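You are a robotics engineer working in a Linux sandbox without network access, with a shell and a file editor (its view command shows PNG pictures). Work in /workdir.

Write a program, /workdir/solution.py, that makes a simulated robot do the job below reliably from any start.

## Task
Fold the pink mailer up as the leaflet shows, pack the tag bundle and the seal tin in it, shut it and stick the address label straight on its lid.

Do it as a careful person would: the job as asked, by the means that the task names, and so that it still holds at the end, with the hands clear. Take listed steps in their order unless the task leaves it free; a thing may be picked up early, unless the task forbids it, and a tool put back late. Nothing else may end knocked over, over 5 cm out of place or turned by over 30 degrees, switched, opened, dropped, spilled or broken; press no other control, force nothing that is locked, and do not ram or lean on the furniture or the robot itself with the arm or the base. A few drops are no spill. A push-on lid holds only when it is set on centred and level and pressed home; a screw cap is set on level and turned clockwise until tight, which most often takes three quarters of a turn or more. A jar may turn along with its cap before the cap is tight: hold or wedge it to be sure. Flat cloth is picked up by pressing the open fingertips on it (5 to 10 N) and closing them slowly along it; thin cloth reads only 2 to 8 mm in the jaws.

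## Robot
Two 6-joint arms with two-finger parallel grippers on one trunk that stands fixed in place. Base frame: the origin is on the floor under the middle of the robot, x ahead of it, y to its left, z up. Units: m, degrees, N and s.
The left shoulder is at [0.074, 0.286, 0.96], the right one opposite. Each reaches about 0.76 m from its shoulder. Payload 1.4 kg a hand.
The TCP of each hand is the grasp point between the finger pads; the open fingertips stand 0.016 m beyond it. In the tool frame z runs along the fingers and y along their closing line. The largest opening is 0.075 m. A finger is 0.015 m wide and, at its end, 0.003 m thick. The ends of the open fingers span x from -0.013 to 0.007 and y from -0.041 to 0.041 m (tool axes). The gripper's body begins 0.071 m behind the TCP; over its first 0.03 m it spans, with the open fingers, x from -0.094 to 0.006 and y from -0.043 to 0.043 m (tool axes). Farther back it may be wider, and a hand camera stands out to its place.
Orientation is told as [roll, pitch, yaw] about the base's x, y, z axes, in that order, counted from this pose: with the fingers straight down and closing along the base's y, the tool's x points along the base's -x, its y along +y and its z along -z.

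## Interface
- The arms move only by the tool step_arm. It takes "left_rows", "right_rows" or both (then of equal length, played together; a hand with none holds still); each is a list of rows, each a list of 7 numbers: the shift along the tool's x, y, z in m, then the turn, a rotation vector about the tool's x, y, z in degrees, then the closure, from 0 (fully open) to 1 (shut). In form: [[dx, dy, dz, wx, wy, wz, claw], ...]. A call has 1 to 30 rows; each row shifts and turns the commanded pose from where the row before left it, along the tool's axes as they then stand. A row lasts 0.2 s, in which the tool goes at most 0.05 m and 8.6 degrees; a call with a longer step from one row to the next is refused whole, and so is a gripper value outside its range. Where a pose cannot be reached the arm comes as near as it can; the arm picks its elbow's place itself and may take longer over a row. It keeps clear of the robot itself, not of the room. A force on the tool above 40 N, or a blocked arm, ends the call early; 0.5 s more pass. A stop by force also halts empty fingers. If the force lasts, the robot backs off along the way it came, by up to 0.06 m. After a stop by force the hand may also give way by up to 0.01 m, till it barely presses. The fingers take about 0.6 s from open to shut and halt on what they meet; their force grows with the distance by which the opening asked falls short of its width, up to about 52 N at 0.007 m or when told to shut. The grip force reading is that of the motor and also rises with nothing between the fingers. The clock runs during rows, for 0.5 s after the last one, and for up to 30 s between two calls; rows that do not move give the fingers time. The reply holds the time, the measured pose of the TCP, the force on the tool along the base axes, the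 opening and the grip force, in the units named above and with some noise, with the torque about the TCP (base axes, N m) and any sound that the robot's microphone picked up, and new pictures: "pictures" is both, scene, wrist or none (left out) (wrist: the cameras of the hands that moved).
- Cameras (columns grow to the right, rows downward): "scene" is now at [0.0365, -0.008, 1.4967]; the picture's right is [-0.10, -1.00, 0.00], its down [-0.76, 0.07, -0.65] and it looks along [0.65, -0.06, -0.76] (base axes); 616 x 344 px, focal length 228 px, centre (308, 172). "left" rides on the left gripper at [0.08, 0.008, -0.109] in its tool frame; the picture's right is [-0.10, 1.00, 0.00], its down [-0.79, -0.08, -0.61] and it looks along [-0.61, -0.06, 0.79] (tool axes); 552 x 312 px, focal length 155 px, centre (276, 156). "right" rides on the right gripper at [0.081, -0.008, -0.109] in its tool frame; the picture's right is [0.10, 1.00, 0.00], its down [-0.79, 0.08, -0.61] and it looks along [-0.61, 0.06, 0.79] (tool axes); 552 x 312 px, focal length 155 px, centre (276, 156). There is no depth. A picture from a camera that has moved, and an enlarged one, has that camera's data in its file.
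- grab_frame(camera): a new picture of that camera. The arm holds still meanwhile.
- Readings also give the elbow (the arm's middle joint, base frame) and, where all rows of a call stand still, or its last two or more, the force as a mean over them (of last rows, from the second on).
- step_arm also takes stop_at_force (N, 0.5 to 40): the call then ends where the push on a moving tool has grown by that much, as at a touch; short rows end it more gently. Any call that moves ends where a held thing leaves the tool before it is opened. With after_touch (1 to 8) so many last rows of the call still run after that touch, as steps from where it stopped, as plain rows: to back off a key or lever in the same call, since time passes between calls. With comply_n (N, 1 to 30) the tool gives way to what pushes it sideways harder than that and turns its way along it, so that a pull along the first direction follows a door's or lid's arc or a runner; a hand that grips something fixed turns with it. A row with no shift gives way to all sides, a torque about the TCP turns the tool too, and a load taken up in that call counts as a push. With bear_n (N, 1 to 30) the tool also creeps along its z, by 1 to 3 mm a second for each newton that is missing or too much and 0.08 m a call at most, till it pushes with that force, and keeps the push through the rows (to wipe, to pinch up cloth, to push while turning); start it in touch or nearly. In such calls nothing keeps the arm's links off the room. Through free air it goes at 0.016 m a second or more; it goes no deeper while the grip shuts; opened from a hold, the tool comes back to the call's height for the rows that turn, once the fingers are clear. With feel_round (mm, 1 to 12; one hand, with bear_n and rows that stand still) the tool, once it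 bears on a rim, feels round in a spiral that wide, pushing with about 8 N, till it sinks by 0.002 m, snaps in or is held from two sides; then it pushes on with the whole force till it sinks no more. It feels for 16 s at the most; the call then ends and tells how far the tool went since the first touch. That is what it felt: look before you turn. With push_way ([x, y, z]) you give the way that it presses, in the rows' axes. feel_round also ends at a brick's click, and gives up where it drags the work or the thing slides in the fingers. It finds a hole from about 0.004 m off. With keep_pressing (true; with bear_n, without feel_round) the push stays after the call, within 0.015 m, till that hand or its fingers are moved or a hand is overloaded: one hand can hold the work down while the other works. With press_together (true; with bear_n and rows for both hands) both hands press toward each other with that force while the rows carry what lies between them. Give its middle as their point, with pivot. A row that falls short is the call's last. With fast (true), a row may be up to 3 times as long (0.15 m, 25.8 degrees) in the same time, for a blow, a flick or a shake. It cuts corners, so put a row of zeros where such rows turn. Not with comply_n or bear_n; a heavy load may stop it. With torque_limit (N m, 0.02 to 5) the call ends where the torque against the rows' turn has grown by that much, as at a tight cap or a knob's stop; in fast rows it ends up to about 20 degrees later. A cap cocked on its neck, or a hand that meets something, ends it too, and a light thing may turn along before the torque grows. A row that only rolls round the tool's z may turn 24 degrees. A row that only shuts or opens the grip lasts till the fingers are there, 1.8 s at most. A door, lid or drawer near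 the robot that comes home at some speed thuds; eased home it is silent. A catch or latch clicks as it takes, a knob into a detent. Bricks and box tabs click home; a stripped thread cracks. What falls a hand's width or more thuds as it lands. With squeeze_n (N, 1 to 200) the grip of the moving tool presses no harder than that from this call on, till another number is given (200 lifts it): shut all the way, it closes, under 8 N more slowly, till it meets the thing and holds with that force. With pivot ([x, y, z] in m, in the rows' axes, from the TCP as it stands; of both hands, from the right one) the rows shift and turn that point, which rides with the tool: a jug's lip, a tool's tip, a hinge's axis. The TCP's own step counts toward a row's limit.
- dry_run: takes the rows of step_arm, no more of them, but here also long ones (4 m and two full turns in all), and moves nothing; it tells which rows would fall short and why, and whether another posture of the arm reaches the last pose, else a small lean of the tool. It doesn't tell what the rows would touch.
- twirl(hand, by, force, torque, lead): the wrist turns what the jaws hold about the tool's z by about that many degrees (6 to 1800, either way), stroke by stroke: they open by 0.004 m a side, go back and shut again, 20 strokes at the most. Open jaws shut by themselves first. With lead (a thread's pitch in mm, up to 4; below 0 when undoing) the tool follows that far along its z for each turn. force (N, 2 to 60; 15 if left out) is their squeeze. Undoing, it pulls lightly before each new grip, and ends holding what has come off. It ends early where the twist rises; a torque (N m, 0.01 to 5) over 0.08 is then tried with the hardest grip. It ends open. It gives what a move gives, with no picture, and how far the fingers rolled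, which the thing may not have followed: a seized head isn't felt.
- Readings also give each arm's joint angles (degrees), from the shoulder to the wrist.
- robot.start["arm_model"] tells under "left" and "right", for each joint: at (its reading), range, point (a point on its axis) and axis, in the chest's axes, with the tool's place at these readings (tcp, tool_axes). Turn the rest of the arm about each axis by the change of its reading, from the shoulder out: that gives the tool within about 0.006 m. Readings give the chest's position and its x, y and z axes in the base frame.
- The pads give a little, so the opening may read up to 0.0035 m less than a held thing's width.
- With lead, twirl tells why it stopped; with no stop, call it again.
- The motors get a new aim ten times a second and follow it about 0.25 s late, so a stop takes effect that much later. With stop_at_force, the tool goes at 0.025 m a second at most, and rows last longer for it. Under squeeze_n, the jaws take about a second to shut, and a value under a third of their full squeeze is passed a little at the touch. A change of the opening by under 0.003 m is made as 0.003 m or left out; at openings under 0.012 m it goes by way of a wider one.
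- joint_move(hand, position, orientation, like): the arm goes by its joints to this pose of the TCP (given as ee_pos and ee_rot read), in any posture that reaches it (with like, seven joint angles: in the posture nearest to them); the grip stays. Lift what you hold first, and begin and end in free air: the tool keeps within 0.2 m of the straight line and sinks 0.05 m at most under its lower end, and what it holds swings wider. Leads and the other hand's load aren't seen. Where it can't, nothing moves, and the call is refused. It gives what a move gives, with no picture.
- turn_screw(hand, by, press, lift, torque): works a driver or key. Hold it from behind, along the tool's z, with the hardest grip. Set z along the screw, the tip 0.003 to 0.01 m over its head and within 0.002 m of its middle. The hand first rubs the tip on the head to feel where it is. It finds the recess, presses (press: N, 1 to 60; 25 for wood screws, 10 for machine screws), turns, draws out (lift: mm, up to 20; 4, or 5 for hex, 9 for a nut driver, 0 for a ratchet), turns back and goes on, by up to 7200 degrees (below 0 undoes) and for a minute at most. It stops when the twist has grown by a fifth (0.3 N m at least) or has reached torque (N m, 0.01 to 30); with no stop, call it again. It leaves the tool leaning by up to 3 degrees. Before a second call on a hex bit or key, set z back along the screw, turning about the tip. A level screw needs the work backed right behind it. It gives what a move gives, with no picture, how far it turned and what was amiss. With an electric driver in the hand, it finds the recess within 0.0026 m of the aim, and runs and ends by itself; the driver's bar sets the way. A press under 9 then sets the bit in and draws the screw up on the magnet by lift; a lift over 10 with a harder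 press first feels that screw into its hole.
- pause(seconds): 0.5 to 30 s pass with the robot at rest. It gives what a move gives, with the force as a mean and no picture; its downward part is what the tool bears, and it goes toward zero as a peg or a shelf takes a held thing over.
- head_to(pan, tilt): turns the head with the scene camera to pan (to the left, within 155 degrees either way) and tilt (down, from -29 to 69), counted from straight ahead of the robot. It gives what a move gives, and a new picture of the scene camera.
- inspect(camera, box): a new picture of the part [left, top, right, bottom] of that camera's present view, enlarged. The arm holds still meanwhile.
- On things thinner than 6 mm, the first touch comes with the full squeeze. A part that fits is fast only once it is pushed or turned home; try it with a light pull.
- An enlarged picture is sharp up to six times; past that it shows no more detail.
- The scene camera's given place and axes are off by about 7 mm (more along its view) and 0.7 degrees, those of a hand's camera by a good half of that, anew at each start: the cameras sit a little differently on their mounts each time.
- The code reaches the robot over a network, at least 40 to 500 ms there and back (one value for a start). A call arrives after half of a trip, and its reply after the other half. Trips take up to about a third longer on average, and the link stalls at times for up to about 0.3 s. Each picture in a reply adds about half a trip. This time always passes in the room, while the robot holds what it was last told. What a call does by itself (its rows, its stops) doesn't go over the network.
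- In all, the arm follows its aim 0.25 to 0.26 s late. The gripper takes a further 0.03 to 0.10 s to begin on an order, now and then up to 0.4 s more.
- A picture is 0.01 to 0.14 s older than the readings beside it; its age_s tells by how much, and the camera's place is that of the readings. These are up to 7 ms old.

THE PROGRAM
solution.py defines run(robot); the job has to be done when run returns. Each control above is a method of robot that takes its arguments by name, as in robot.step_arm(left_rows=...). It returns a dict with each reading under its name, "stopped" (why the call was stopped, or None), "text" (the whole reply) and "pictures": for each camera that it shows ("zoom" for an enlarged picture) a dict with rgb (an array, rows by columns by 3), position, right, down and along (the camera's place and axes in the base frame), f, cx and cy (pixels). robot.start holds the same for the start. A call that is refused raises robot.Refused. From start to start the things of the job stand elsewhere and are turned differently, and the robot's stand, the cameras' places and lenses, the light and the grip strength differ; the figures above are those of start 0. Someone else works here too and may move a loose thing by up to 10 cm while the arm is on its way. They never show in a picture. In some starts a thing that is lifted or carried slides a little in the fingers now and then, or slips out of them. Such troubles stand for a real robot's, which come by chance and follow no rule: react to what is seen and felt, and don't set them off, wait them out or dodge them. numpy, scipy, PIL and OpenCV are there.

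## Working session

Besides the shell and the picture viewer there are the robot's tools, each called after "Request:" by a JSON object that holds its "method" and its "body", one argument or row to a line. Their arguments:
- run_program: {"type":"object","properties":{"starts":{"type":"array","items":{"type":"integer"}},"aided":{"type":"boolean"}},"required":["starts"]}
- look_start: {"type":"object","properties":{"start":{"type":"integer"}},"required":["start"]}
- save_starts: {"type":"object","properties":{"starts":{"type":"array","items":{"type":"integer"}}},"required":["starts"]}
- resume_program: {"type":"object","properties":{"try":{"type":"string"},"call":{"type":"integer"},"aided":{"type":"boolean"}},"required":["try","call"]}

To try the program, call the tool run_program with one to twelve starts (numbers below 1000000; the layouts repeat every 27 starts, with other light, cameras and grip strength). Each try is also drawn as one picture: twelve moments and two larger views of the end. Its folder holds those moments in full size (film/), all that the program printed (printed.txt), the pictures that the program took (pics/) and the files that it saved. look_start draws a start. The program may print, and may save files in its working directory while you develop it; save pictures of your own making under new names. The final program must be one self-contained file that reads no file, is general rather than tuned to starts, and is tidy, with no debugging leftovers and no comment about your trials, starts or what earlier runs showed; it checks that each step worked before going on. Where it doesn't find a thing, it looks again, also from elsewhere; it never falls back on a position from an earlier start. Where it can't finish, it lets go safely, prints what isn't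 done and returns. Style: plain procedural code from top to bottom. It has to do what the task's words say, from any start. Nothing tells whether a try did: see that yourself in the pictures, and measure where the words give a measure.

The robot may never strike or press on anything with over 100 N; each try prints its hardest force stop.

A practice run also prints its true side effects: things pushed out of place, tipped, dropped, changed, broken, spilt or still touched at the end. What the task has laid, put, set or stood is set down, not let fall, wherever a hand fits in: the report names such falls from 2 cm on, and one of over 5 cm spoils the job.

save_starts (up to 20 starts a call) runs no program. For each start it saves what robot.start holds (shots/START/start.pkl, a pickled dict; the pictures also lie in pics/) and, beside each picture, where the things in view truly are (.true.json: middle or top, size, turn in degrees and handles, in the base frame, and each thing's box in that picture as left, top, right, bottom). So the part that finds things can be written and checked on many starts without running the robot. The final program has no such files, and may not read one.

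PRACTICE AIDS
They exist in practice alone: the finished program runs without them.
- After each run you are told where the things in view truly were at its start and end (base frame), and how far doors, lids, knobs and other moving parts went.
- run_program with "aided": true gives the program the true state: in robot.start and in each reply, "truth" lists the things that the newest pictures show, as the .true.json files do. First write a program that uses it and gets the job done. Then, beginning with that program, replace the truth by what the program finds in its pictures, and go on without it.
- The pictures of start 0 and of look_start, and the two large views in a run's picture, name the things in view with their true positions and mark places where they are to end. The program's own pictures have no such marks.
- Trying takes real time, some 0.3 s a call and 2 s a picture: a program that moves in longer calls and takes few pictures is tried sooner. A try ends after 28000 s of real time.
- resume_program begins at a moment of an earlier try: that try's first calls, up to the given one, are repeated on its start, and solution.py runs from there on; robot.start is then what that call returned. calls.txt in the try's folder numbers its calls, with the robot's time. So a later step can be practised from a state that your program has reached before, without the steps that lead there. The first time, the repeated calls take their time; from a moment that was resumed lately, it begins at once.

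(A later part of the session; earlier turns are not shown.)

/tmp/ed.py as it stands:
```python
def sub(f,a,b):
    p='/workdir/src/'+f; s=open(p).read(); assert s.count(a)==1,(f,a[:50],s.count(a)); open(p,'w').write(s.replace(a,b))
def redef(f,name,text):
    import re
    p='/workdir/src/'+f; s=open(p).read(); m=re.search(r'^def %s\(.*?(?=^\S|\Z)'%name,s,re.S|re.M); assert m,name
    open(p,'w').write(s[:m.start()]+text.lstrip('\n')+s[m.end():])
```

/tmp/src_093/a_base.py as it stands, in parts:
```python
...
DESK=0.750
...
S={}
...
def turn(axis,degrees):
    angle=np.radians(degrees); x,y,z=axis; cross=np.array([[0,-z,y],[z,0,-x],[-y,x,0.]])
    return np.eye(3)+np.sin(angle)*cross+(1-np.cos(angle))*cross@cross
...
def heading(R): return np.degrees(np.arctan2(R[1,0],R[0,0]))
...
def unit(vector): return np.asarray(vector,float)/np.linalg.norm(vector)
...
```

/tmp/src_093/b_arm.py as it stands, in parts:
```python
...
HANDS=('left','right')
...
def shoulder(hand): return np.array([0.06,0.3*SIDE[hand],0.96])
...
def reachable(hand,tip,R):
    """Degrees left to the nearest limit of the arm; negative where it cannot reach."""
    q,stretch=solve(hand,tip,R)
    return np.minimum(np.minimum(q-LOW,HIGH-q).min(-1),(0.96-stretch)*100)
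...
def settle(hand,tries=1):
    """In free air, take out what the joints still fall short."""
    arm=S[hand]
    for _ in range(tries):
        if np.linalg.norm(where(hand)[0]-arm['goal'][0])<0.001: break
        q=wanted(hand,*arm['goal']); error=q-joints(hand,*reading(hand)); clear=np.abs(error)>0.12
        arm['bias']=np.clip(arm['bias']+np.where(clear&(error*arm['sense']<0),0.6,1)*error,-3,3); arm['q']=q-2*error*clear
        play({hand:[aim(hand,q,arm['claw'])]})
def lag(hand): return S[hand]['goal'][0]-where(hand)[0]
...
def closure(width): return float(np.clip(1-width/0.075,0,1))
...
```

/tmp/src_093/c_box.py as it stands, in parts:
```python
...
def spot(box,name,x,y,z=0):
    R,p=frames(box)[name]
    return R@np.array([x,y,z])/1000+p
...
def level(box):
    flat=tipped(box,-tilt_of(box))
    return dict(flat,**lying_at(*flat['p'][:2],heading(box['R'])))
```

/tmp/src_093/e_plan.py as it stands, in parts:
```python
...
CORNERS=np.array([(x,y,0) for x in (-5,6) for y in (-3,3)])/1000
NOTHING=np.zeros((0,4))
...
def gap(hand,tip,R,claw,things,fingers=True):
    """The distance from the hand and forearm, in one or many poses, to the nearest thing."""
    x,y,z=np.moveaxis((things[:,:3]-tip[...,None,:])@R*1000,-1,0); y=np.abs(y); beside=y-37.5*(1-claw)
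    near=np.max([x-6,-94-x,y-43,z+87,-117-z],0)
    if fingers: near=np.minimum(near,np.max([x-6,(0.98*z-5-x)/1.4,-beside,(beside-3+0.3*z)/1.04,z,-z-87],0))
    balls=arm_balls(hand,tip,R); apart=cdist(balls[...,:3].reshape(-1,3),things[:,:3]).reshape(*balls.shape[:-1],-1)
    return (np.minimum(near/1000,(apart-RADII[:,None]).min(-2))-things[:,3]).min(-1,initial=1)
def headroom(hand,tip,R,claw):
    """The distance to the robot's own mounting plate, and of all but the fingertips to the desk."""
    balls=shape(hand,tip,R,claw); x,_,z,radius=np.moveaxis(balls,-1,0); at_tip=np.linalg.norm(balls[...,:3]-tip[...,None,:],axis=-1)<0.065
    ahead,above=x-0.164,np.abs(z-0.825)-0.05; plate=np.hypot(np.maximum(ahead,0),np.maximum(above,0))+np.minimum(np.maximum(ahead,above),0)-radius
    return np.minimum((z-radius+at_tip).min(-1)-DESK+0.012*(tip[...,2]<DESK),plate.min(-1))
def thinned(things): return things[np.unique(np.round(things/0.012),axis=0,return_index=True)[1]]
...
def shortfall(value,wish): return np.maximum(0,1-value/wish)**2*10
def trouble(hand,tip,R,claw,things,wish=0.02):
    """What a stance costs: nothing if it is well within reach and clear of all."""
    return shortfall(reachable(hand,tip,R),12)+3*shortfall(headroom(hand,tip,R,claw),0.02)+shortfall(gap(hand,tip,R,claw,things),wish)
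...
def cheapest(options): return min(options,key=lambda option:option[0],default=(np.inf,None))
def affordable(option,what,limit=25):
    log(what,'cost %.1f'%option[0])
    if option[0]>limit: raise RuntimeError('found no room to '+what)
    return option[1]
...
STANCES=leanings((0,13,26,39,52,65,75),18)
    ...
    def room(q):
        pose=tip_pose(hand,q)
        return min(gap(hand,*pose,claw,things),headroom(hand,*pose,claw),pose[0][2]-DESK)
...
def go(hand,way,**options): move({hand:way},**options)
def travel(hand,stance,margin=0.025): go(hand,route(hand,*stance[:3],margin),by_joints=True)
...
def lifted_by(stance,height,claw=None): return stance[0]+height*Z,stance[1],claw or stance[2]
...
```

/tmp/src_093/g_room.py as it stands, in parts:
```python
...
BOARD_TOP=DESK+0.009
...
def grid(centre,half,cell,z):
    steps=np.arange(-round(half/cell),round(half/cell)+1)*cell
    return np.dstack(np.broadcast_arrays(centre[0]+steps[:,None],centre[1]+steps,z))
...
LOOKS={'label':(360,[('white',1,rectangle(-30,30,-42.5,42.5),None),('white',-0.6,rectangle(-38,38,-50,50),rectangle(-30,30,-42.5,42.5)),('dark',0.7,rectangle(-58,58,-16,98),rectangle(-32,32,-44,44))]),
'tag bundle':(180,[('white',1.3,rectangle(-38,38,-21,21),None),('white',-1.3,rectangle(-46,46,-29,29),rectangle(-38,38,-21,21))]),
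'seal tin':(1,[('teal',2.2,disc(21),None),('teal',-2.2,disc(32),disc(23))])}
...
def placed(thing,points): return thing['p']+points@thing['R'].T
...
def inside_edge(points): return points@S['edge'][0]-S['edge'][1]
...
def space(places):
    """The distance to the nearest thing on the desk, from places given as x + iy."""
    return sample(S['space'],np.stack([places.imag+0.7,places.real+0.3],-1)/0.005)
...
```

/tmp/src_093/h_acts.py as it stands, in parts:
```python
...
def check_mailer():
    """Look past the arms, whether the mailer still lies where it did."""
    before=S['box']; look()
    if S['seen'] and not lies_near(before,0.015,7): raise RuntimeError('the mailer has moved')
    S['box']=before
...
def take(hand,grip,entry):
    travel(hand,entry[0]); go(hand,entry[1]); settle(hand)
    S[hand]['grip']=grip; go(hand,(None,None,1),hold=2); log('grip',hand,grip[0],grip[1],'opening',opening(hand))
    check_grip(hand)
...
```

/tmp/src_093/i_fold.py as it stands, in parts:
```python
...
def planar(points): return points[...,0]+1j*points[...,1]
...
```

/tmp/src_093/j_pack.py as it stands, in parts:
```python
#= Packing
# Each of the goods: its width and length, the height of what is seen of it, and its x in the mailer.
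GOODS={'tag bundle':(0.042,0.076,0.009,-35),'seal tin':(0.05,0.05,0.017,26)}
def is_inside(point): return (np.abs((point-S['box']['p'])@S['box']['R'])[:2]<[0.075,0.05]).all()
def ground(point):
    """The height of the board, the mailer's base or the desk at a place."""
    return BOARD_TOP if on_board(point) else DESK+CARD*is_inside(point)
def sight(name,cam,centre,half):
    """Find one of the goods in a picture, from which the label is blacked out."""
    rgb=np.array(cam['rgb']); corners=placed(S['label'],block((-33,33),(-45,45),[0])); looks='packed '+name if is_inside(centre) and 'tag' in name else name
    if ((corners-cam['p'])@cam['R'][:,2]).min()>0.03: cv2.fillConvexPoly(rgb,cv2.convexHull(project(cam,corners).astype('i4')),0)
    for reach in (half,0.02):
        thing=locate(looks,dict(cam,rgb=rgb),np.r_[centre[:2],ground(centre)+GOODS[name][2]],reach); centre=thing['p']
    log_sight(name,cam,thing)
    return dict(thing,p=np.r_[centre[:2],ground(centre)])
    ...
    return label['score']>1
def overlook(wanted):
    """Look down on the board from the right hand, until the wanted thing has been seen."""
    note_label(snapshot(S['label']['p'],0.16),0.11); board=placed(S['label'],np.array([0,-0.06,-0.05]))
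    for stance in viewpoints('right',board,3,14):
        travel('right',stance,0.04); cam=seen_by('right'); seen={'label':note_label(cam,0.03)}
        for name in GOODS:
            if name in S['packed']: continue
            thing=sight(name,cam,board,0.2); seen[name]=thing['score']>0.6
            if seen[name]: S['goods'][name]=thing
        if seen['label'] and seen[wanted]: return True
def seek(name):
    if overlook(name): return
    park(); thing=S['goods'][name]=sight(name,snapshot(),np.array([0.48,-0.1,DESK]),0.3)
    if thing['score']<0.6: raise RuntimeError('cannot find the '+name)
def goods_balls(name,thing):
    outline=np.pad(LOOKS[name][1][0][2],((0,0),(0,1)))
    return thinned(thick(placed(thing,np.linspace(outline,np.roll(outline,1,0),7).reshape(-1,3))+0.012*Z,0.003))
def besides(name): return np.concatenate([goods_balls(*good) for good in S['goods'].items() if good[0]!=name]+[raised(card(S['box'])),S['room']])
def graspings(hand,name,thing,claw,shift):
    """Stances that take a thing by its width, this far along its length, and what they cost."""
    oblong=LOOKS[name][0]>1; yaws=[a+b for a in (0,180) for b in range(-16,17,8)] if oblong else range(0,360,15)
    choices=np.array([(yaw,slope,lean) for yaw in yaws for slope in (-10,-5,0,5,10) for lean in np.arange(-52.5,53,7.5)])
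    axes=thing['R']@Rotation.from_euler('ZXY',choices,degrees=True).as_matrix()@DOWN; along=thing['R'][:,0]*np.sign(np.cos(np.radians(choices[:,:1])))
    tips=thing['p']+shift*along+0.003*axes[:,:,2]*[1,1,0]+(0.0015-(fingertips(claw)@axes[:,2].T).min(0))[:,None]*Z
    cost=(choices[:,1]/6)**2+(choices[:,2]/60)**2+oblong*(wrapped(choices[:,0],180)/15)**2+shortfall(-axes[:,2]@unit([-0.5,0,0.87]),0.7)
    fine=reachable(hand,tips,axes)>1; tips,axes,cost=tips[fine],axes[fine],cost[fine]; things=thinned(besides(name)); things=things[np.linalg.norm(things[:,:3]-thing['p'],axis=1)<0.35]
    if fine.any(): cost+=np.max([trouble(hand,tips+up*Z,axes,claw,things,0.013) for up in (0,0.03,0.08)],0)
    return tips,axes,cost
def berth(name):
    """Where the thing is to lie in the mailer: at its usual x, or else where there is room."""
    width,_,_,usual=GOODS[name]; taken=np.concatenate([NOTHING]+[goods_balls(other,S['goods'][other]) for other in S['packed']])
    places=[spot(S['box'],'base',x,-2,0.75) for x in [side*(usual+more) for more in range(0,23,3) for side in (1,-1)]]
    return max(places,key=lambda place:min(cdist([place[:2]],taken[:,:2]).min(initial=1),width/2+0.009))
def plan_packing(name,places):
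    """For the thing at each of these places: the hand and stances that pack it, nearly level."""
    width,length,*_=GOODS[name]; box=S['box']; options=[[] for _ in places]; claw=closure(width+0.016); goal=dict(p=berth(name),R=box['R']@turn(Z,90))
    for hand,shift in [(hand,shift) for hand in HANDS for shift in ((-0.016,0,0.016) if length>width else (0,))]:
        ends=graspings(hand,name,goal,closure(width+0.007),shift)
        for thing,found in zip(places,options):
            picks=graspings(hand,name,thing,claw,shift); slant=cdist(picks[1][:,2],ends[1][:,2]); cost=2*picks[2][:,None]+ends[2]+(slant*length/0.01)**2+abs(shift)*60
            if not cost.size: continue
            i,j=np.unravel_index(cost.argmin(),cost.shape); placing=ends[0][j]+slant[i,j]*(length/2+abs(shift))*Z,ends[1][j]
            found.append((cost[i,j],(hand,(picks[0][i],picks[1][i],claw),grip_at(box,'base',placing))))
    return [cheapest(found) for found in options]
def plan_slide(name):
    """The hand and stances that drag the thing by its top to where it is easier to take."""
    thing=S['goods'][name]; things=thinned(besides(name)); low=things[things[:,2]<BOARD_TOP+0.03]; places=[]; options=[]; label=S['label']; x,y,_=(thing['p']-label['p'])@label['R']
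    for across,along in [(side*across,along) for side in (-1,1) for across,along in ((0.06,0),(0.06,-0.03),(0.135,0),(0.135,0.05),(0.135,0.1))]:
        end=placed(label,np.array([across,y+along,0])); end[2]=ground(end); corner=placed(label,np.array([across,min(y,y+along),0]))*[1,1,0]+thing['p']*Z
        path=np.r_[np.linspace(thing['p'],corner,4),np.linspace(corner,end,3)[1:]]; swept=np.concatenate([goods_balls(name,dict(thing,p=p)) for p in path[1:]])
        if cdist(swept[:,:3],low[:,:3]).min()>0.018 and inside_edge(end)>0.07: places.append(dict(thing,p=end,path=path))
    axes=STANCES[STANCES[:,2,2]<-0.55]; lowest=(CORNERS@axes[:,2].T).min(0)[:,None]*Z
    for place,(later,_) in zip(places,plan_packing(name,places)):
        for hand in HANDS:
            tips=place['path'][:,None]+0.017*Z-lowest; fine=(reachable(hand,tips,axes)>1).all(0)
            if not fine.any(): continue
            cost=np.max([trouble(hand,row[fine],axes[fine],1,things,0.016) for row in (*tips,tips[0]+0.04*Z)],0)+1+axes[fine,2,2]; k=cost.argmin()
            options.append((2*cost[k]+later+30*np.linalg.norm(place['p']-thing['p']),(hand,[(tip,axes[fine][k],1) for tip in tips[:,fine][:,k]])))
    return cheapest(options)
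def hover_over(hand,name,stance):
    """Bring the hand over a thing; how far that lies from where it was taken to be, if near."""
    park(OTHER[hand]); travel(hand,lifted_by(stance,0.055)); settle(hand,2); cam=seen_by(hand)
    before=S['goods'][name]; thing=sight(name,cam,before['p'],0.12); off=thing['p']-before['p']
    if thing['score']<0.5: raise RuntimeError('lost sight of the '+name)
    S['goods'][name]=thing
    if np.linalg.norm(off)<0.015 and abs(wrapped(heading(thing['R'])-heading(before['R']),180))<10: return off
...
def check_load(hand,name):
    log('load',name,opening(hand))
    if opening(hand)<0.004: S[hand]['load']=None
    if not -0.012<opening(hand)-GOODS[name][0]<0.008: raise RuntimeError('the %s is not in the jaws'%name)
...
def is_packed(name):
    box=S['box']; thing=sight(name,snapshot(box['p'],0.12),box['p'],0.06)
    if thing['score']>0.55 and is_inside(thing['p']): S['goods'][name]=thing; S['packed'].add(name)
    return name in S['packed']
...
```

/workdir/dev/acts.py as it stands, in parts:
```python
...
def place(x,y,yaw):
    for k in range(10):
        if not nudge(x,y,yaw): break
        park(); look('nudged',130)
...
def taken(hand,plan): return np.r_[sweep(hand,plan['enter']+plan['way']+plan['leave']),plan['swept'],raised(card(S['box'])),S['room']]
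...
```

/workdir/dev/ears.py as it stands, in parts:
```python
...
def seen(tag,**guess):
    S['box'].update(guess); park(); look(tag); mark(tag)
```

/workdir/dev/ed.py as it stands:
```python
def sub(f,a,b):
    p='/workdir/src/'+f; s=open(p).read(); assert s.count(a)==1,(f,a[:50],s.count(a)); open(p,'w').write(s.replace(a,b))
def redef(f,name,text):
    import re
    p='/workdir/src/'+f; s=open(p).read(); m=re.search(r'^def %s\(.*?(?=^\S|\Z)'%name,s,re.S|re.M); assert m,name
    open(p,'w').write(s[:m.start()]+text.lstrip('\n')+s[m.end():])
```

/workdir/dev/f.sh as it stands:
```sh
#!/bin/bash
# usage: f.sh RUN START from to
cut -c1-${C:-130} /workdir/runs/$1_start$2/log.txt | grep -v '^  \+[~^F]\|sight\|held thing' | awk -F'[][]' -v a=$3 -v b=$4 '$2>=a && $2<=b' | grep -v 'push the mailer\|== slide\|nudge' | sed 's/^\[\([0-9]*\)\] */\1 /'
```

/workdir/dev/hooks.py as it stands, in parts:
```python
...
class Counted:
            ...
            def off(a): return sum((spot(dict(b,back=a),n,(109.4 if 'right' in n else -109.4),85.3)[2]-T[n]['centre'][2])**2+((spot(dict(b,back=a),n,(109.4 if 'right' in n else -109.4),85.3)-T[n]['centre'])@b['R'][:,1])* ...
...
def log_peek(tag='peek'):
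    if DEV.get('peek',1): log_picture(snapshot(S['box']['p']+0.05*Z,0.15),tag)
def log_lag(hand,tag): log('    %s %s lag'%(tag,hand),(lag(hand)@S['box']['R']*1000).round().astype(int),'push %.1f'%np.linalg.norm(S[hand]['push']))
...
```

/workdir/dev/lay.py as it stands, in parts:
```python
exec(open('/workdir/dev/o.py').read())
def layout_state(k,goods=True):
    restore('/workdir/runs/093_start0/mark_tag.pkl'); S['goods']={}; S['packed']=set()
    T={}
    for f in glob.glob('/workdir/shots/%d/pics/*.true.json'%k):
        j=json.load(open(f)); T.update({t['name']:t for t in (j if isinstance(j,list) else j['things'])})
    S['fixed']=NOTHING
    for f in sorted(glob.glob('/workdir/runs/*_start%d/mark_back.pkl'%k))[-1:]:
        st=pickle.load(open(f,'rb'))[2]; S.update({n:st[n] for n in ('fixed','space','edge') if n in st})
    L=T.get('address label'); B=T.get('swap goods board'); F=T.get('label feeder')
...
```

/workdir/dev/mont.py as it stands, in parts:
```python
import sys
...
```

```bash
cd /workdir; python3 - <<'P'
exec(open('/workdir/dev/ed.py').read())
f='j_pack.py'
sub(f,"""# Each of the goods: its width and length, the height of what is seen of it, and its x in the mailer.
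GOODS={'tag bundle':(0.042,0.076,0.009,-35),'seal tin':(0.05,0.05,0.017,26)}""","""# Each of the goods: width, length, the height of what is seen of it, and its x in the mailer.
GOODS={'tag bundle':(0.042,0.076,0.009,-35),'seal tin':(0.05,0.05,0.017,26)}
# How far in front of the label the goods are laid out on the board.
ROW={'tag bundle':0.09,'seal tin':0.167}""")
sub(f,"""            thing=sight(name,cam,board,0.2); seen[name]=thing['score']>0.6
            if seen[name]: S['goods'][name]=thing
""","""            seen[name]=note_goods(name,cam)
""")
sub(f,"def overlook(wanted):",'''def note_goods(name,cam):
    """Look for a thing where it was last seen, then in its place on the board, then around both."""
    places=[S['goods'][name]['p']]*(name in S['goods']) if name in S['goods'] else []
    for half,centre in [(half,centre) for half in (0.03,0.13) for centre in places+[placed(S['label'],-ROW[name]*Y)]]:
        thing=sight(name,cam,centre,half)
        if thing['score']>0.6: S['goods'][name]=thing; return True
    return False
def overlook(wanted):''')
sub(f,"places=[S['goods'][name]['p']]*(name in S['goods']) if name","places=[S['goods'][name]['p']] if name")
redef(f,'berth','''
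def berth(name):
    """How the thing is to lie in the mailer: at its usual x, or else where there is room."""
    width,_,_,usual=GOODS[name]; taken=np.concatenate([NOTHING]+[goods_balls(other,S['goods'][other]) for other in S['packed']])
    places=[spot(S['box'],'base',x,0,0.75) for x in [side*(usual+more) for more in range(0,23,3) for side in (1,-1)]]
    return dict(p=max(places,key=lambda place:min(cdist([place[:2]],taken[:,:2]).min(initial=1),width/2+0.009)),R=S['box']['R']@turn(Z,90))
''')
redef(f,'plan_packing','''
def holds(name):
    """The hands, each with the places along a thing's length at which it may take it."""
    return [(hand,shift) for hand in HANDS for shift in ((-0.016,0,0.016) if LOOKS[name][0]>1 else (0,))]
def plan_transfer(name,goals):
    """The hand and the stances that take a thing to one of these goals, nearly level."""
    width,length,*_=GOODS[name]; claw=closure(width+0.016); options=[]
    for hand,shift in holds(name):
        picks=graspings(hand,name,S['goods'][name],claw,shift)
        for goal in goals if len(picks[2]) else ():
            ends=graspings(hand,name,goal,closure(width+0.007),shift); slant=cdist(picks[1][:,2],ends[1][:,2]); cost=2*picks[2][:,None]+ends[2]+(slant*length/0.01)**2+abs(shift)*60
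            if not cost.size: continue
            i,j=np.unravel_index(cost.argmin(),cost.shape); placing=ends[0][j]+slant[i,j]*(length/2+abs(shift))*Z,ends[1][j],1
            options.append((cost[i,j],(transfer,hand,(picks[0][i],picks[1][i],claw),placing,goal)))
    return cheapest(options)
def open_places(name):
    """A few roomy places on the desk, near the right arm, where a thing can be gripped afresh."""
    points=grid((0.45,-0.2),0.21,0.03,DESK).reshape(-1,3); things=besides(name); room=np.minimum(cdist(points[:,:2],things[:,:2]).min(1),space(planar(points))+0.05)
    cost=shortfall(room,0.14)+shortfall(inside_edge(points),0.13)+10*np.abs(np.abs(planar(points-shoulder('right')))-0.47); chosen=[]
    for point in points[np.argsort(cost)[:30]]:
        if all(np.linalg.norm(point-other)>0.08 for other in chosen): chosen.append(point)
    return [dict(p=point,R=turn(Z,np.degrees(np.angle(planar(point-shoulder('right')))))) for point in chosen[:3]]
''')
redef(f,'plan_slide','''
def plan_shove(name):
    """The hand and stances that push a thing by its side to where it is easier to take."""
    thing=S['goods'][name]; things=thinned(besides(name)); low=things[things[:,2]<BOARD_TOP+0.03]; own=goods_balls(name,thing); lowest=(CORNERS@STANCES[:,2].T).min(0)[:,None]*Z; options=[]
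    for heading_to in [thing['R']@turn(Z,angle)[:,0] for angle in range(0,360,90 if LOOKS[name][0]>1 else 45)]:
        touch=thing['p']+((own[:,:3]-thing['p'])@heading_to).min()*heading_to+0.005*Z
        for length in (0.03,0.06,0.13):
            goal=dict(thing,p=thing['p']+length*heading_to); goal['p'][2]=ground(goal['p']); path=[touch+far*heading_to for far in np.linspace(-0.018,length-0.004,7)]
            path=[point+(ground(point-0.012*heading_to)-thing['p'][2])*Z*(k>2) for k,point in enumerate(path)]; swept=np.concatenate([own[:,:2]+far*heading_to[:2] for far in (length/2,length)])
            if cdist(swept,low[:,:2]).min()<0.015 or inside_edge(goal['p'])<0.07: continue
            cost,stance=cheapest([shove_cost(hand,path,lowest,things,own) for hand in HANDS])
            if cost<30:
                later=min(graspings(hand,name,goal,closure(GOODS[name][0]+0.016),shift)[2].min(initial=99) for hand,shift in holds(name))
                options.append((cost+later+30*length,(shove,*stance,goal)))
    return cheapest(options)
def shove_cost(hand,path,lowest,things,own):
    tips=np.array(path)[:,None]-lowest; fine=(reachable(hand,tips,STANCES)>0).all(0); tips,axes=tips[:,fine],STANCES[fine]
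    if not fine.any(): return np.inf,None
    cost=np.max([trouble(hand,row,axes,1,things,0.016) for row in (tips[0]+0.04*Z,*tips[::3])],0)+3*shortfall(gap(hand,tips[0],axes,1,own+[0,0,0.005,0]),0.009)+1+axes[:,2,2]; k=cost.argmin()
    return cost[k],(hand,[(tip,axes[k],1) for tip in tips[:,k]])
def plan_step(name):
    """The next thing to do: pack the thing, set it down where it can be gripped afresh, or push it."""
    cost,plan=plan_transfer(name,[berth(name)]); log('direct %.1f'%cost)
    if cost>22: more,relay=plan_transfer(name,open_places(name)); cost,plan=cheapest([(cost,plan),(more+6,relay)]); log('relay %.1f'%more)
    if cost>30: more,push=plan_shove(name); cost,plan=cheapest([(cost,plan),(more+18,push)]); log('shove %.1f'%more)
    return affordable((cost,plan),'pack the '+name,90)
''')
redef(f,'slide','''
def shove(name,hand,way,goal):
    if hover_over(hand,name,way[0]) is None: return
    go(hand,lifted_by(way[0],0.02)); settle(hand); go(hand,way[0],step=0.008); go(hand,way[1:],step=0.008,hold=2); log_lag(hand,'shove'); log_peek()
    tip,R,_=way[-1]; go(hand,[(tip-0.008*unit(tip-way[0][0])+height*Z,R,1) for height in (0.003,0.06)]); S['goods'][name]=goal; seek(name)
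''')
redef(f,'pack','''
def transfer(name,hand,picking,placing,goal):
    tip,R,claw=picking; off=hover_over(hand,name,picking); ajar=closure(GOODS[name][0]+0.007)
    if off is None: return
    picking=(tip+R[:,1]*(off@R[:,1])*[1,1,0],R,claw); go(hand,lifted_by(picking,0.025)); settle(hand); go(hand,picking,step=0.008,hold=1); log_lag(hand,'pick')
    S[hand]['load']=picking; go(hand,(None,None,1),hold=8,squeeze_n=25); check_load(hand,name); log_peek()
    go(hand,lifted_by(picking,0.08,1),step=0.015); check_load(hand,name); check_mailer()
    travel(hand,lifted_by(placing,0.09),0.05); go(hand,lifted_by(placing,0.07)); settle(hand,2); check_load(hand,name)
    go(hand,[placing,(*placing,-2*Z)],step=0.01,hold=1); log_lag(hand,'place'); log_peek()
    if lag(hand)[2]<-0.019: raise RuntimeError('the %s met something'%name)
    go(hand,(None,None,ajar),hold=3); S[hand]['load']=None; S['goods'][name]=goal
    go(hand,lifted_by(placing,0.08,ajar),step=0.015,squeeze_n=200)
    return is_inside(goal['p'])
def pack(name):
    for other in list(S['packed']): is_packed(other)
    seek(name)
    for _ in range(8):
        action,*plan=plan_step(name)
        if action(name,*plan): return
    raise RuntimeError('the %s could not be lined up'%name)
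''')
P
cat > dev/pk.py <<'P'
exec(open('/workdir/dev/lay.py').read())
log=lambda *a:print('   ',*a,end=';')
for k in map(int,sys.argv[1:]):
    layout_state(k); print('layout',k)
    for name in GOODS:
        for it in range(5):
            t=time.time(); th=S['goods'][name]; print(' ',name[:3],(th['p'][:2]*1000).round(),round(heading(th['R'])),end='')
            try: a,hand,*plan=plan_step(name)
            except RuntimeError as e: print(e); break
            st=plan[0][0] if a is shove else plan[0]
            print(' ->',a.__name__,hand,(plan[-1]['p'][:2]*1000).round(),'r%d h%d g%d lean%d'%(reachable(hand,*st[:2]),1000*headroom(hand,*st),1000*gap(hand,*st,besides(name)),np.degrees(np.arccos(-st[1][2,2]))),'%.0fs'%(time.time()-t))
            S['goods'][name]=plan[-1]
            if is_inside(plan[-1]['p']): break
        S['goods'][name]=berth(name); S['packed'].add(name)
P
python3 dev/pk.py 4 21 23 24 26
```

```text
layout 4
  tag [ 636. -149.] 81    direct 57.1;    relay 54.3;    shove 31.6;    pack the tag bundle cost 49.6; -> shove right [645. -90.] r26 h49 g15 lean39 2s
  tag [645. -90.] 81    direct 61.5;    relay 57.6;    shove 41.8;    pack the tag bundle cost 59.8; -> shove right [650. -60.] r25 h25 g-1 lean51 1s
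  tag [650. -60.] 81    direct 64.5;    relay 61.6;    shove 45.7;    pack the tag bundle cost 63.7; -> shove right [680. -65.] r44 h40 g-4 lean39 2s
  tag [680. -65.] 81    direct 62.6;    relay 53.0;    shove 58.9;    pack the tag bundle cost 59.0; -> transfer right [ 510. -410.] r4 h19 g0 lean45 1s
  tag [ 510. -410.] -14    direct 4.3;    pack the tag bundle cost 4.3; -> transfer right [393. 175.] r68 h51 g131 lean22 0s
  sea [ 712. -161.] 81    direct 32.8;    relay 28.0;    shove 13.4;    pack the seal tin cost 31.4; -> shove right [ 694. -137.] r10 h22 g53 lean51 2s
  sea [ 694. -137.] 81    direct 28.5;    relay 23.6;    pack the seal tin cost 28.5; -> transfer right [397. 114.] r9 h23 g6 lean45 0s
layout 21
  tag [645. -75.] 109    direct 121.9;    relay inf;    shove 45.7;    pack the tag bundle cost 63.7; -> shove right [635. -47.] r6 h25 g-1 lean51 1s
  tag [635. -47.] 109    direct 73.7;    relay inf;    shove 36.0;    pack the tag bundle cost 54.0; -> shove right [593.  76.] r19 h43 g-10 lean39 1s
  tag [593.  76.] 109    direct 8.1;    pack the tag bundle cost 8.1; -> transfer left [393. 175.] r25 h51 g10 lean30 0s
  sea [718. -50.] 109    direct 169.5;    relay 163.3;    shove 36.9;    pack the seal tin cost 54.9; -> shove right [ 738. -107.] r7 h38 g6 lean51 2s
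  sea [ 738. -107.] 109    direct 61.9;    relay 55.7;    shove 81.1;    pack the seal tin cost 61.7; -> transfer right [ 510. -410.] r2 h9 g12 lean53 1s
  sea [ 510. -410.] -14    direct 4.4;    pack the seal tin cost 4.4; -> transfer right [397. 114.] r54 h47 g130 lean15 0s
layout 23
  tag [ 588. -210.] 122    direct 37.2;    relay 30.4;    shove 10.4;    pack the tag bundle cost 28.4; -> shove right [ 604. -235.] r19 h64 g38 lean13 3s
  tag [ 604. -235.] 122    direct 44.3;    relay 37.7;    shove 9.1;    pack the tag bundle cost 27.1; -> shove right [ 636. -286.] r17 h37 g29 lean39 2s
  tag [ 636. -286.] 122    direct 18.8;    pack the tag bundle cost 18.8; -> transfer right [393. 175.] r17 h36 g4 lean37 0s
  sea [ 653. -169.] 122    direct 10.3;    pack the seal tin cost 10.3; -> transfer right [397. 114.] r22 h42 g20 lean37 0s
layout 24
  tag [ 670. -143.] 163    direct 38.9;    relay 29.4;    shove 27.7;    pack the tag bundle cost 35.4; -> transfer right [540. -80.] r12 h28 g7 lean45 1s
  tag [540. -80.] 25    direct 4.3;    pack the tag bundle cost 4.3; -> transfer right [393. 175.] r41 h51 g43 lean22 0s
  sea [693. -69.] 163    direct 46.4;    relay 40.9;    shove 13.2;    pack the seal tin cost 31.2; -> shove right [684. -98.] r17 h15 g10 lean65 2s
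  sea [684. -98.] 163    direct 20.7;    pack the seal tin cost 20.7; -> transfer right [397. 114.] r15 h26 g11 lean45 0s
layout 26
  tag [ 648. -276.] 87    direct 90.8;    relay 74.0;    shove 40.0;    pack the tag bundle cost 58.0; -> shove right [ 646. -306.] r5 h77 g2 lean25 2s
  tag [ 646. -306.] 87    direct 63.7;    relay 47.1;    shove 35.0;    pack the tag bundle cost 53.0; -> shove right [ 648. -276.] r21 h26 g28 lean51 2s
  tag [ 648. -276.] 87    direct 90.8;    relay 74.0;    shove 40.0;    pack the tag bundle cost 58.0; -> shove right [ 646. -306.] r5 h77 g2 lean25 1s
  tag [ 646. -306.] 87    direct 63.7;    relay 47.1;    shove 35.0;    pack the tag bundle cost 53.0; -> shove right [ 648. -276.] r21 h26 g28 lean51 2s
  tag [ 648. -276.] 87    direct 90.8;    relay 74.0;    shove 40.0;    pack the tag bundle cost 58.0; -> shove right [ 646. -306.] r5 h77 g2 lean25 2s
  sea [ 725. -280.] 87    direct 47.1;    relay 40.9;    shove 12.7;    pack the seal tin cost 30.7; -> shove right [ 722. -340.] r9 h37 g12 lean39 2s
  sea [ 722. -340.] 87    direct 25.7;    relay 20.8;    pack the seal tin cost 25.7; -> transfer right [397. 114.] r15 h29 g9 lean45 1s
```

```bash
cd /workdir; python3 - <<'P'
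exec(open('/workdir/dev/ed.py').read())
f='j_pack.py'
sub(f,"+shortfall(-axes[:,2]@unit([-0.5,0,0.87]),0.7)\n","+shortfall(-axes[:,2]@unit([-0.5,0,0.87]),0.7)/3\n")
sub(f,"    return [dict(p=point,R=turn(Z,np.degrees(np.angle(planar(point-shoulder('right')))))) for point in chosen[:3]]","    return [dict(p=point,R=turn(Z,np.degrees(np.angle(planar(point-shoulder('right'))))+yaw)) for point in chosen[:3] for yaw in (0,-50,50)[:3 if LOOKS[name][0]>1 else 1]]")
sub(f,"""            if cost<30:
                later=min(graspings(hand,name,goal,closure(GOODS[name][0]+0.016),shift)[2].min(initial=99) for hand,shift in holds(name))
                options.append((cost+later+30*length,(shove,*stance,goal)))
""","""            if cost<30: options.append((cost+2*awkwardness(name,goal)+30*length+4,(shove,*stance,goal)))
""")
sub(f,"def plan_transfer(","""def awkwardness(name,thing): return min(graspings(hand,name,thing,closure(GOODS[name][0]+0.016),shift)[2].min(initial=99) for hand,shift in holds(name))
def plan_transfer(""")
sub(f,"""    if cost>30: more,push=plan_shove(name); cost,plan=cheapest([(cost,plan),(more+18,push)]); log('shove %.1f'%more)
    return affordable((cost,plan),'pack the '+name,90)""","""    if cost>30:
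        more,push=plan_shove(name); log('shove %.1f now %.1f'%(more,2*awkwardness(name,S['goods'][name])))
        if more<2*awkwardness(name,S['goods'][name]): return push
    return affordable((cost,plan),'pack the '+name,70)""")
P
python3 dev/pk.py 4 21 23 24 26 2 6 7 0| sed 's/  */ /g'
```

```text
layout 4
 tag [ 636. -149.] 81 direct 57.1; relay 27.4; shove 60.0 now 23.6; pack the tag bundle cost 33.4; -> transfer right [ 510. -410.] r15 h15 g2 lean38 2s
 tag [ 510. -410.] -64 direct 3.1; pack the tag bundle cost 3.1; -> transfer right [393. 175.] r62 h52 g77 lean29 0s
 sea [ 712. -161.] 81 direct 27.4; relay 21.4; pack the seal tin cost 27.4; -> transfer right [397. 114.] r10 h29 g17 lean45 0s
layout 21
 tag [645. -75.] 109 direct 111.7; relay inf; shove 75.5 now 104.5; -> shove right [635. -47.] r6 h25 g-1 lean51 1s
 tag [635. -47.] 109 direct 67.8; relay inf; shove 41.1 now 57.0; -> shove right [593. 76.] r19 h43 g-10 lean39 1s
 tag [593. 76.] 109 direct 6.9; pack the tag bundle cost 6.9; -> transfer left [393. 175.] r25 h51 g10 lean30 0s
 sea [718. -50.] 109 direct 159.3; relay 153.1; shove 57.5 now 149.6; -> shove right [ 738. -107.] r7 h38 g6 lean51 1s
 sea [ 738. -107.] 109 direct 51.7; relay 45.5; shove 149.6 now 42.0; pack the seal tin cost 51.5; -> transfer right [ 510. -410.] r2 h9 g12 lean53 1s
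 sea [ 510. -410.] -14 direct 4.1; pack the seal tin cost 4.1; -> transfer right [397. 114.] r68 h51 g129 lean22 0s
layout 23
 tag [ 588. -210.] 122 direct 32.8; relay 7.9; pack the tag bundle cost 13.9; -> transfer right [390. -50.] r20 h16 g11 lean37 1s
 tag [390. -50.] -13 direct 3.0; pack the tag bundle cost 3.0; -> transfer left [393. 175.] r50 h47 g20 lean15 0s
 sea [ 653. -169.] 122 direct 7.5; pack the seal tin cost 7.5; -> transfer right [397. 114.] r22 h42 g20 lean37 0s
layout 24
 tag [ 670. -143.] 163 direct 33.1; relay 22.7; pack the tag bundle cost 28.7; -> transfer right [540. -80.] r12 h28 g7 lean45 1s
 tag [540. -80.] 25 direct 3.1; pack the tag bundle cost 3.1; -> transfer right [393. 175.] r62 h52 g42 lean29 0s
 sea [693. -69.] 163 direct 36.9; relay 30.7; shove 18.4 now 27.2; -> shove right [684. -98.] r17 h15 g10 lean65 2s
 sea [684. -98.] 163 direct 15.3; pack the seal tin cost 15.3; -> transfer right [397. 114.] r15 h26 g11 lean45 0s
layout 26
 tag [ 648. -276.] 87 direct 84.1; relay 67.6; shove 59.6 now 64.0; -> shove right [ 646. -306.] r5 h77 g2 lean25 2s
 tag [ 646. -306.] 87 direct 63.6; relay 33.8; shove 49.9 now 31.2; pack the tag bundle cost 39.8; -> transfer right [420. -80.] r5 h21 g1 lean31 2s
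 tag [420. -80.] -19 direct 3.0; pack the tag bundle cost 3.0; -> transfer left [393. 175.] r28 h47 g39 lean15 0s
 sea [ 725. -280.] 87 direct 36.9; relay 30.7; shove 20.0 now 27.2; -> shove right [ 722. -340.] r9 h37 g12 lean39 2s
 sea [ 722. -340.] 87 direct 20.2; pack the seal tin cost 20.2; -> transfer right [397. 114.] r15 h29 g9 lean45 0s
layout 2
 tag [ 546. -283.] 75 direct 18.5; pack the tag bundle cost 18.5; -> transfer right [393. 175.] r19 h60 g2 lean30 0s
 sea [ 621. -303.] 75 direct 5.2; pack the seal tin cost 5.2; -> transfer right [397. 114.] r31 h61 g27 lean29 0s
layout 6
 tag [ 627. -156.] 38 direct 15.4; pack the tag bundle cost 15.4; -> transfer right [393. 175.] r34 h28 g10 lean45 0s
 sea [ 675. -216.] 38 direct 7.5; pack the seal tin cost 7.5; -> transfer right [397. 114.] r21 h42 g20 lean37 0s
layout 7
 tag [ 506. -145.] -171 direct 14.3; pack the tag bundle cost 14.3; -> transfer right [393. 175.] r67 h58 g9 lean31 0s
 sea [495. -69.] -171 direct 4.1; pack the seal tin cost 4.1; -> transfer right [397. 114.] r31 h60 g22 lean22 1s
layout 0
 tag [ 436. -348.] -18 direct 11.4; pack the tag bundle cost 11.4; -> transfer right [393. 175.] r43 h58 g8 lean31 0s
 sea [ 412. -421.] -18 direct 4.1; pack the seal tin cost 4.1; -> transfer right [397. 114.] r50 h60 g60 lean22 0s
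```

```bash
cd /workdir; python3 - <<'P'
exec(open('/workdir/dev/ed.py').read())
f='j_pack.py'
sub(f,"if cost<30: options","if cost<16: options")
sub(f,"""    if hover_over(hand,name,way[0]) is None: return
    go(hand,lifted_by(way[0],0.02));""","""    off=hover_over(hand,name,way[0])
    if off is None: return
    way=[(tip+off*[1,1,0],R,claw) for tip,R,claw in way]; go(hand,lifted_by(way[0],0.02));""")
P
python3 dev/pk.py 21 | sed 's/  */ /g'; C=175 dev/f.sh 093 2 344 400;  C=175 dev/f.sh 093 12 350 450; C=175 dev/f.sh 093 17 400 425; grep "^\[393\]" runs/093_start2/raw.txt | cut -c1-400
```

```text
layout 21
 tag [645. -75.] 109 direct 111.7; relay inf; shove 75.5 now 104.5; -> shove right [635. -47.] r6 h25 g-1 lean51 1s
 tag [635. -47.] 109 direct 67.8; relay inf; shove inf now 57.0; pack the tag bundle cost 67.8; -> transfer left [393. 175.] r16 h28 g-6 lean45 1s
 sea [718. -50.] 109 direct 159.3; relay 153.1; shove 57.5 now 149.6; -> shove right [ 738. -107.] r7 h38 g6 lean51 1s
 sea [ 738. -107.] 109 direct 51.7; relay 45.5; shove 149.6 now 42.0; pack the seal tin cost 51.5; -> transfer right [ 510. -410.] r2 h9 g12 lean53 1s
 sea [ 510. -410.] -14 direct 4.1; pack the seal tin cost 4.1; -> transfer right [397. 114.] r68 h51 g129 lean22 0s
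344 look (387 149 -90 t0) 0.79 T(397 147 751 -90 t0)  lid -14 RFE ?/90 RBE ?/87 LG 6
344 #### sright  t=816 real=1342
344 == close the right side
344 close the right side cost 0.8
344 hold the mailer cost 11.7
348 grip left base [-0.083 -0.015  0.032] opening 0.0059
350 peek T(396 147 869 -90 t0)  front 90 back 87 lid -14 RFE 83 RBE 85 LFE 90 LBE 90 LW 90 LR 88 LL 92 LG 6
360 look (378 152 -90 t0) 0.77 T(388 151 751 -90 t0)  lid -14 RFE 86 RBE 87/93 RW ?/45 LG 6/40
370 peek T(388 151 751 -90 t0)  front 89 back 87 RFE 90 RBE 90 RW 90 RR 104 RL 17 LFE 90 LBE 90 LW 90 LR 89 LL 92
372 peek T(388 151 751 -90 t0)  front 89 back 87 RFE 90 RBE 90 RW 90 RR 104 RL 21 LFE 90 LBE 90 LW 90 LR 89 LL 92
387 peek T(388 148 751 -91 t0)  front 89 back 87 RFE 90 RBE 90 RW 89 RR 86 RL 93 LFE 90 LBE 90 LW 90 LR 91 LL 89
388 SOUND heard: click, click
389 heard heard: click, click
391 peek T(388 148 752 -91 t0)  front 89 back 88 RFE 90 RBE 90 RW 90 RR 96 RL 84 LFE 90 LBE 90 LW 90 LR 92 LL 89
393 STOP ['right hand out of reach, approached as far as the arm can: row 3 (row 3: the arm would meet the other arm; short by 0.022 m and 0.0 degrees)']
393 SNAG the arms were stopped: out of reach
394 SHORT row 1: the arm would meet the other arm; short by 0.011 m and 2.0 deg
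395 SHORT row 1: the arm would meet the other arm; short by 0.01 m and 2.0 deg
396 SHORT row 1: the arm would meet the other arm; short by 0.009 m and 2.0 deg
398 stopped: stopped in row 1 (left hand): the arm was blocked (arm near the other arm); the commanded 
398 STOP []
352 look (423 93 -88 t0) 0.73 T(423 93 751 -89 t0)  lid ?/-18 RFE ?/75 RBE ?/82 LG 12/16
352 #### sright  t=780 real=1373
352 == close the right side
352 close the right side cost 1.2
352 hold the mailer cost 12.2
356 grip left base [-0.083 -0.015  0.032] opening 0.0058
358 peek T(386 174 868 -91 t1)  front 90 back 88 lid -16 RFE 72 RBE 84 LFE 90 LBE 90 LW 90 LR 92 LL 88 LG 12
368 look (380 180 -89 t0) 0.67 T(379 182 751 -89 t0)  lid -16 RFE 73 RBE 84/91 RW ?/37 LG 12/46
378 peek T(379 182 751 -89 t0)  front 89 back 87 RFE 104 RBE 104 RR 157 RL 18 LFE 90 LBE 90 LW 90 LR 92 LL 88
380 peek T(379 182 751 -89 t0)  front 90 back 87 RFE 105 RBE 105 RR 156 RL 20 LFE 90 LBE 90 LW 90 LR 92 LL 88
396 peek T(380 183 751 -90 t0)  front 90 back 88 RFE 118 RBE 79 RL 70 LFE 90 LBE 90 LW 90 LR 95 LL 86
407 peek T(380 183 751 -90 t0)  front 91 back 89 RBE 79 RR 28 RL 18 LFE 90 LBE 90 LW 90 LR 95 LL 86
415 heard 
417 peek T(380 183 751 -90 t0)  front 91 back 89 RFE 24 RBE 79 RR 54 RL 31 LFE 90 LBE 90 LW 90 LR 95 LL 86
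425 look (380 177 -90 t0) 0.70 T(380 179 751 -90 t0)  lid -16 RFE ?/81 RBE ?/90 RR ?/86 RL ?/82 LG 12/16
426 look (380 177 -90 t0) 0.69 T(380 179 751 -90 t0)  lid -16 RFE ?/81 RBE ?/91 RR ?/85 RL ?/82 LG 12/15
426 == close the right side
426 close the right side cost 1.2
426 hold the mailer cost 12.2
430 grip left base [-0.083 -0.015  0.032] opening 0.0058
432 peek T(385 171 868 -91 t0)  front 91 back 88 lid -16 RFE 24 RBE 79 LFE 90 LBE 90 LW 90 LR 94 LL 86 LG 12
443 look (381 169 -89 t0) 0.68 T(380 171 751 -90 t0)  lid -16 RFE 24/29 RBE 79/85 RR ?/82 RL ?/82 LG 12/51
443 SNAG the side slipped off the finger
448 look (383 169 -90 t0) 0.72 T(382 170 751 -90 t0)  lid -16 RFE ?/29 RBE ?/84 RR ?/11 RL ?/76 LG 12/15
448 FAILED        ^^^^^^^^^^^^^^^^^^^^^^^^^^^^^^^^^^^^^
402 look (387 136 -91 t0) 0.80 T(404 129 751 -92 t0)  lid -8 RFE ?/83 RBE ?/64 LG 15
402 #### sright  t=909 real=1498
402 == close the right side
402 close the right side cost 0.4
402 hold the mailer cost 14.4
406 grip left base [-0.083  0.     0.032] opening 0.0057
408 peek T(399 132 831 -91 t0)  front 90 back 87 lid -8 RFE 80 RBE 66 LFE 90 LBE 90 LW 90 LR 88 LL 92 LG 15
418 look (380 140 -89 t0) 0.72 T(397 134 751 -91 t0)  lid -8 RFE 80 RBE 66 RW ?/8 LG 15/39
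418 SNAG the side slipped off the finger
423 look (383 140 -90 t0) 0.78 T(400 133 751 -91 t0)  lid -9 RFE ?/83 RBE ?/64 RR ?/15 LG 15
423 == close the right side
423 close the right side cost 0.4
423 hold the mailer cost 14.4
[393] F [16, 2] step_arm []
```

```bash
cd /workdir; python3 dev/mont.py 3 0.8 runs/093_start12/v368* runs/093_start12/v378* runs/093_start12/v417* runs/093_start17/v402* runs/093_start17/v408* runs/093_start17/v418*; for s in 0 2 4 7 11 12 13 15 16 17 21 26; do echo -n "$s: "; grep -h "look (" runs/093_start$s/log.txt | grep -o "\[[0-9]*\]\|\(RFE\|RBE\|LFE\|LBE\) [0-9?/]*" | tr '\n' ' ' | sed 's/\(\[[0-9]*\] \)*\(\[[0-9]*\]\)/\2/g' | cut -c1-420; echo; done
```

```text
0: [130] LBE 0/18 [200] LBE  [219] RBE ?/93 LBE  [239] RBE ?/94 LBE 94 [258] RBE ?/93 LBE 94 [277] RFE ?/94 RBE ?/93 LBE 94 [297] RFE ?/96 RBE ?/92 LFE 88 LBE 94 [314] RFE 88/96 RBE 87/92 LFE 88 LBE 94 [348] RFE ?/95 RBE ?/95 [364] RFE 88/95 RBE 89/94 [621] 

2: [132] RFE ?/8 LBE 0/10 [216] RBE ?/86 [235] RBE ?/84 LBE 92 [254] RBE ?/85 LBE 92 [272] RFE ?/89 RBE ?/85 LBE 92 [292] RFE ?/90 RBE ?/86 LFE 89 LBE 92 [309] RFE 83/90 RBE 85 LFE 89 LBE 92 [344] RFE ?/90 RBE ?/87 [360] RFE 86 RBE 87/93 [408] RFE 90 RBE 90/93 [419] RFE ?/93 RBE ?/99 

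4: [131] LFE  [225] RBE ?/89 [245] RBE ?/67 LBE 8/0 [255] RBE ?/69 LBE 7 [275] RBE ?/69 LBE 92 [294] RBE ?/90 LBE 92 [313] RFE 86 RBE ?/90 LBE 92 [323] RFE 86 RBE ?/89 LBE 92 [342] RFE 86/95 RBE ?/90 LFE 87 LBE 91 [359] RFE 86/95 RBE 85/90 LFE 87 LBE 91 [393] RFE 86 RBE ?/90 [410] RFE 86/93 RBE 85/91 [699] 

7: [260] RBE ?/ LBE  [279] RBE ?/91 LBE  [299] RBE ?/92 LBE 91 [318] RBE ?/90 LBE 91 [336] RFE ?/89 RBE ?/90 LBE 90 [346] RFE ?/88 RBE ?/89 LBE 90 [366] RFE ?/88 RBE ?/90 LFE 87 LBE 90 [383] RFE 86 RBE 85/90 LFE 88 LBE 90 [422] RFE ?/87 RBE ?/90 [438] RFE 87/94 RBE 88/93 [761] 

11: [200] LBE 0/10 [268] LBE  [286] RBE ?/76 [306] RBE ?/77 LBE 92 [326] RBE ?/77 LBE 92 [344] RFE ?/88 RBE ?/77 LBE 92 [364] RFE ?/86 RBE ?/76 LFE 86 LBE 92 [381] RFE 85 RBE 77 LFE 86 LBE 92 [388] RFE 84 RBE 76 LFE 85 LBE 91/106 [391] RFE 84 RBE 76 LFE 85/38 LBE 91/121 

12: [207] RBE ?/ LBE  [224] RBE ?/84 LBE  [244] RBE ?/84 LBE 93 [263] RBE ?/84 LBE 93 [280] RFE ?/93 RBE ?/85 LBE 93 [300] RFE ?/94 RBE ?/95 LFE 85 LBE 93 [317] RFE 89/94 RBE 84/95 LFE 86 LBE 93 [352] RFE ?/75 RBE ?/82 [368] RFE 73 RBE 84/91 [425] RFE ?/81 RBE ?/90 [426] RFE ?/81 RBE ?/91 [443] RFE 24/29 RBE 79/85 [448] RFE ?/29 RBE ?/84 

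13: [89] RFE ?/8 [101] RFE ?/8 [118] RFE ?/10 LFE 0/11 [134] RFE ?/8 [187] LBE  [206] RBE ?/90 LBE  [226] RBE ?/88 LBE 93 [245] RBE ?/80 LBE 93 [263] RFE ?/100 RBE ?/80 LBE 93 [281] RFE ?/98 RBE ?/81 LFE 90 LBE 93 [298] RFE 92/98 RBE 81 LFE 90 LBE 93 [332] RFE ?/95 RBE ?/84 [348] RFE 92/97 RBE 89/95 [397] 

15: [103] LBE 0/9 [174] RBE ?/ LBE  [192] RBE ?/94 LBE  [212] RBE ?/88 LBE 37 [231] RBE ?/89 LBE 90 [241] RBE ?/93 LBE 90 [259] RBE ?/93 LBE 90 [277] RFE ?/89 RBE ?/93 LBE 90 [296] RFE ?/90 RBE ?/92 LFE 91 LBE 90 [313] RFE 86 RBE 88/92 LFE 90 LBE 90 [345] RFE ?/86 RBE ?/92 [361] RFE 86/97 RBE 89/93 [590] 

16: [118] LFE 0/8 LBE 0/9 [186] LBE  [204] RBE ?/91 LBE  [221] RBE ?/88 LBE 94 [239] RFE ?/88 RBE ?/86 LBE 94 [259] RFE ?/88 RBE ?/87 LFE 85 LBE 94 [276] RFE 89 RBE 88 LFE 86 LBE 94 [311] RFE ?/85 RBE ?/94 [327] RFE 89/93 RBE 88/94 [599] 

17: [167] LBE 0/9 [237] LBE  [247] LBE  [265] RBE ?/64 LBE  [285] RBE ?/65 LBE 91 [304] RBE ?/64 LBE 91 [322] RFE ?/83 RBE ?/65 LBE 91 [332] RFE ?/81 RBE ?/66 LBE 91 [351] RFE ?/84 RBE ?/66 LFE 89 LBE 91 [368] RFE 80/84 RBE 66 LFE 89 LBE 91 [402] RFE ?/83 RBE ?/64 [418] RFE 80 RBE 66 [423] RFE ?/83 RBE ?/64 [439] RFE 80/84 RBE 66 [444] RFE ?/85 RBE ?/64 

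21: [188] LBE  [208] RBE ?/92 LBE  [228] RBE ?/90 LBE 93 [248] RBE ?/88 LBE 93 [266] RFE 85 RBE ?/88 LBE 93 [286] RFE 85/90 RBE ?/88 LFE 92 LBE 93 [303] RFE 85/90 RBE 84/88 LFE 92 LBE 93 [337] RFE 85 RBE ?/90 [353] RFE 87/92 RBE 89/96 [413] 

26: [152] RBE 0/12 [225] RBE ?/ LBE  [243] RBE ?/87 LBE  [263] RBE ?/80 LBE 94 [282] RBE ?/87 LBE 94 [300] RFE ?/81 RBE ?/87 LBE 94 [320] RFE ?/82 RBE ?/86 LFE 87 LBE 94 [337] RFE 82 RBE 87 LFE 87 LBE 94 [370] RFE ?/84 RBE ?/92 [386] RFE 85/90 RBE 88/93 [714] 
```

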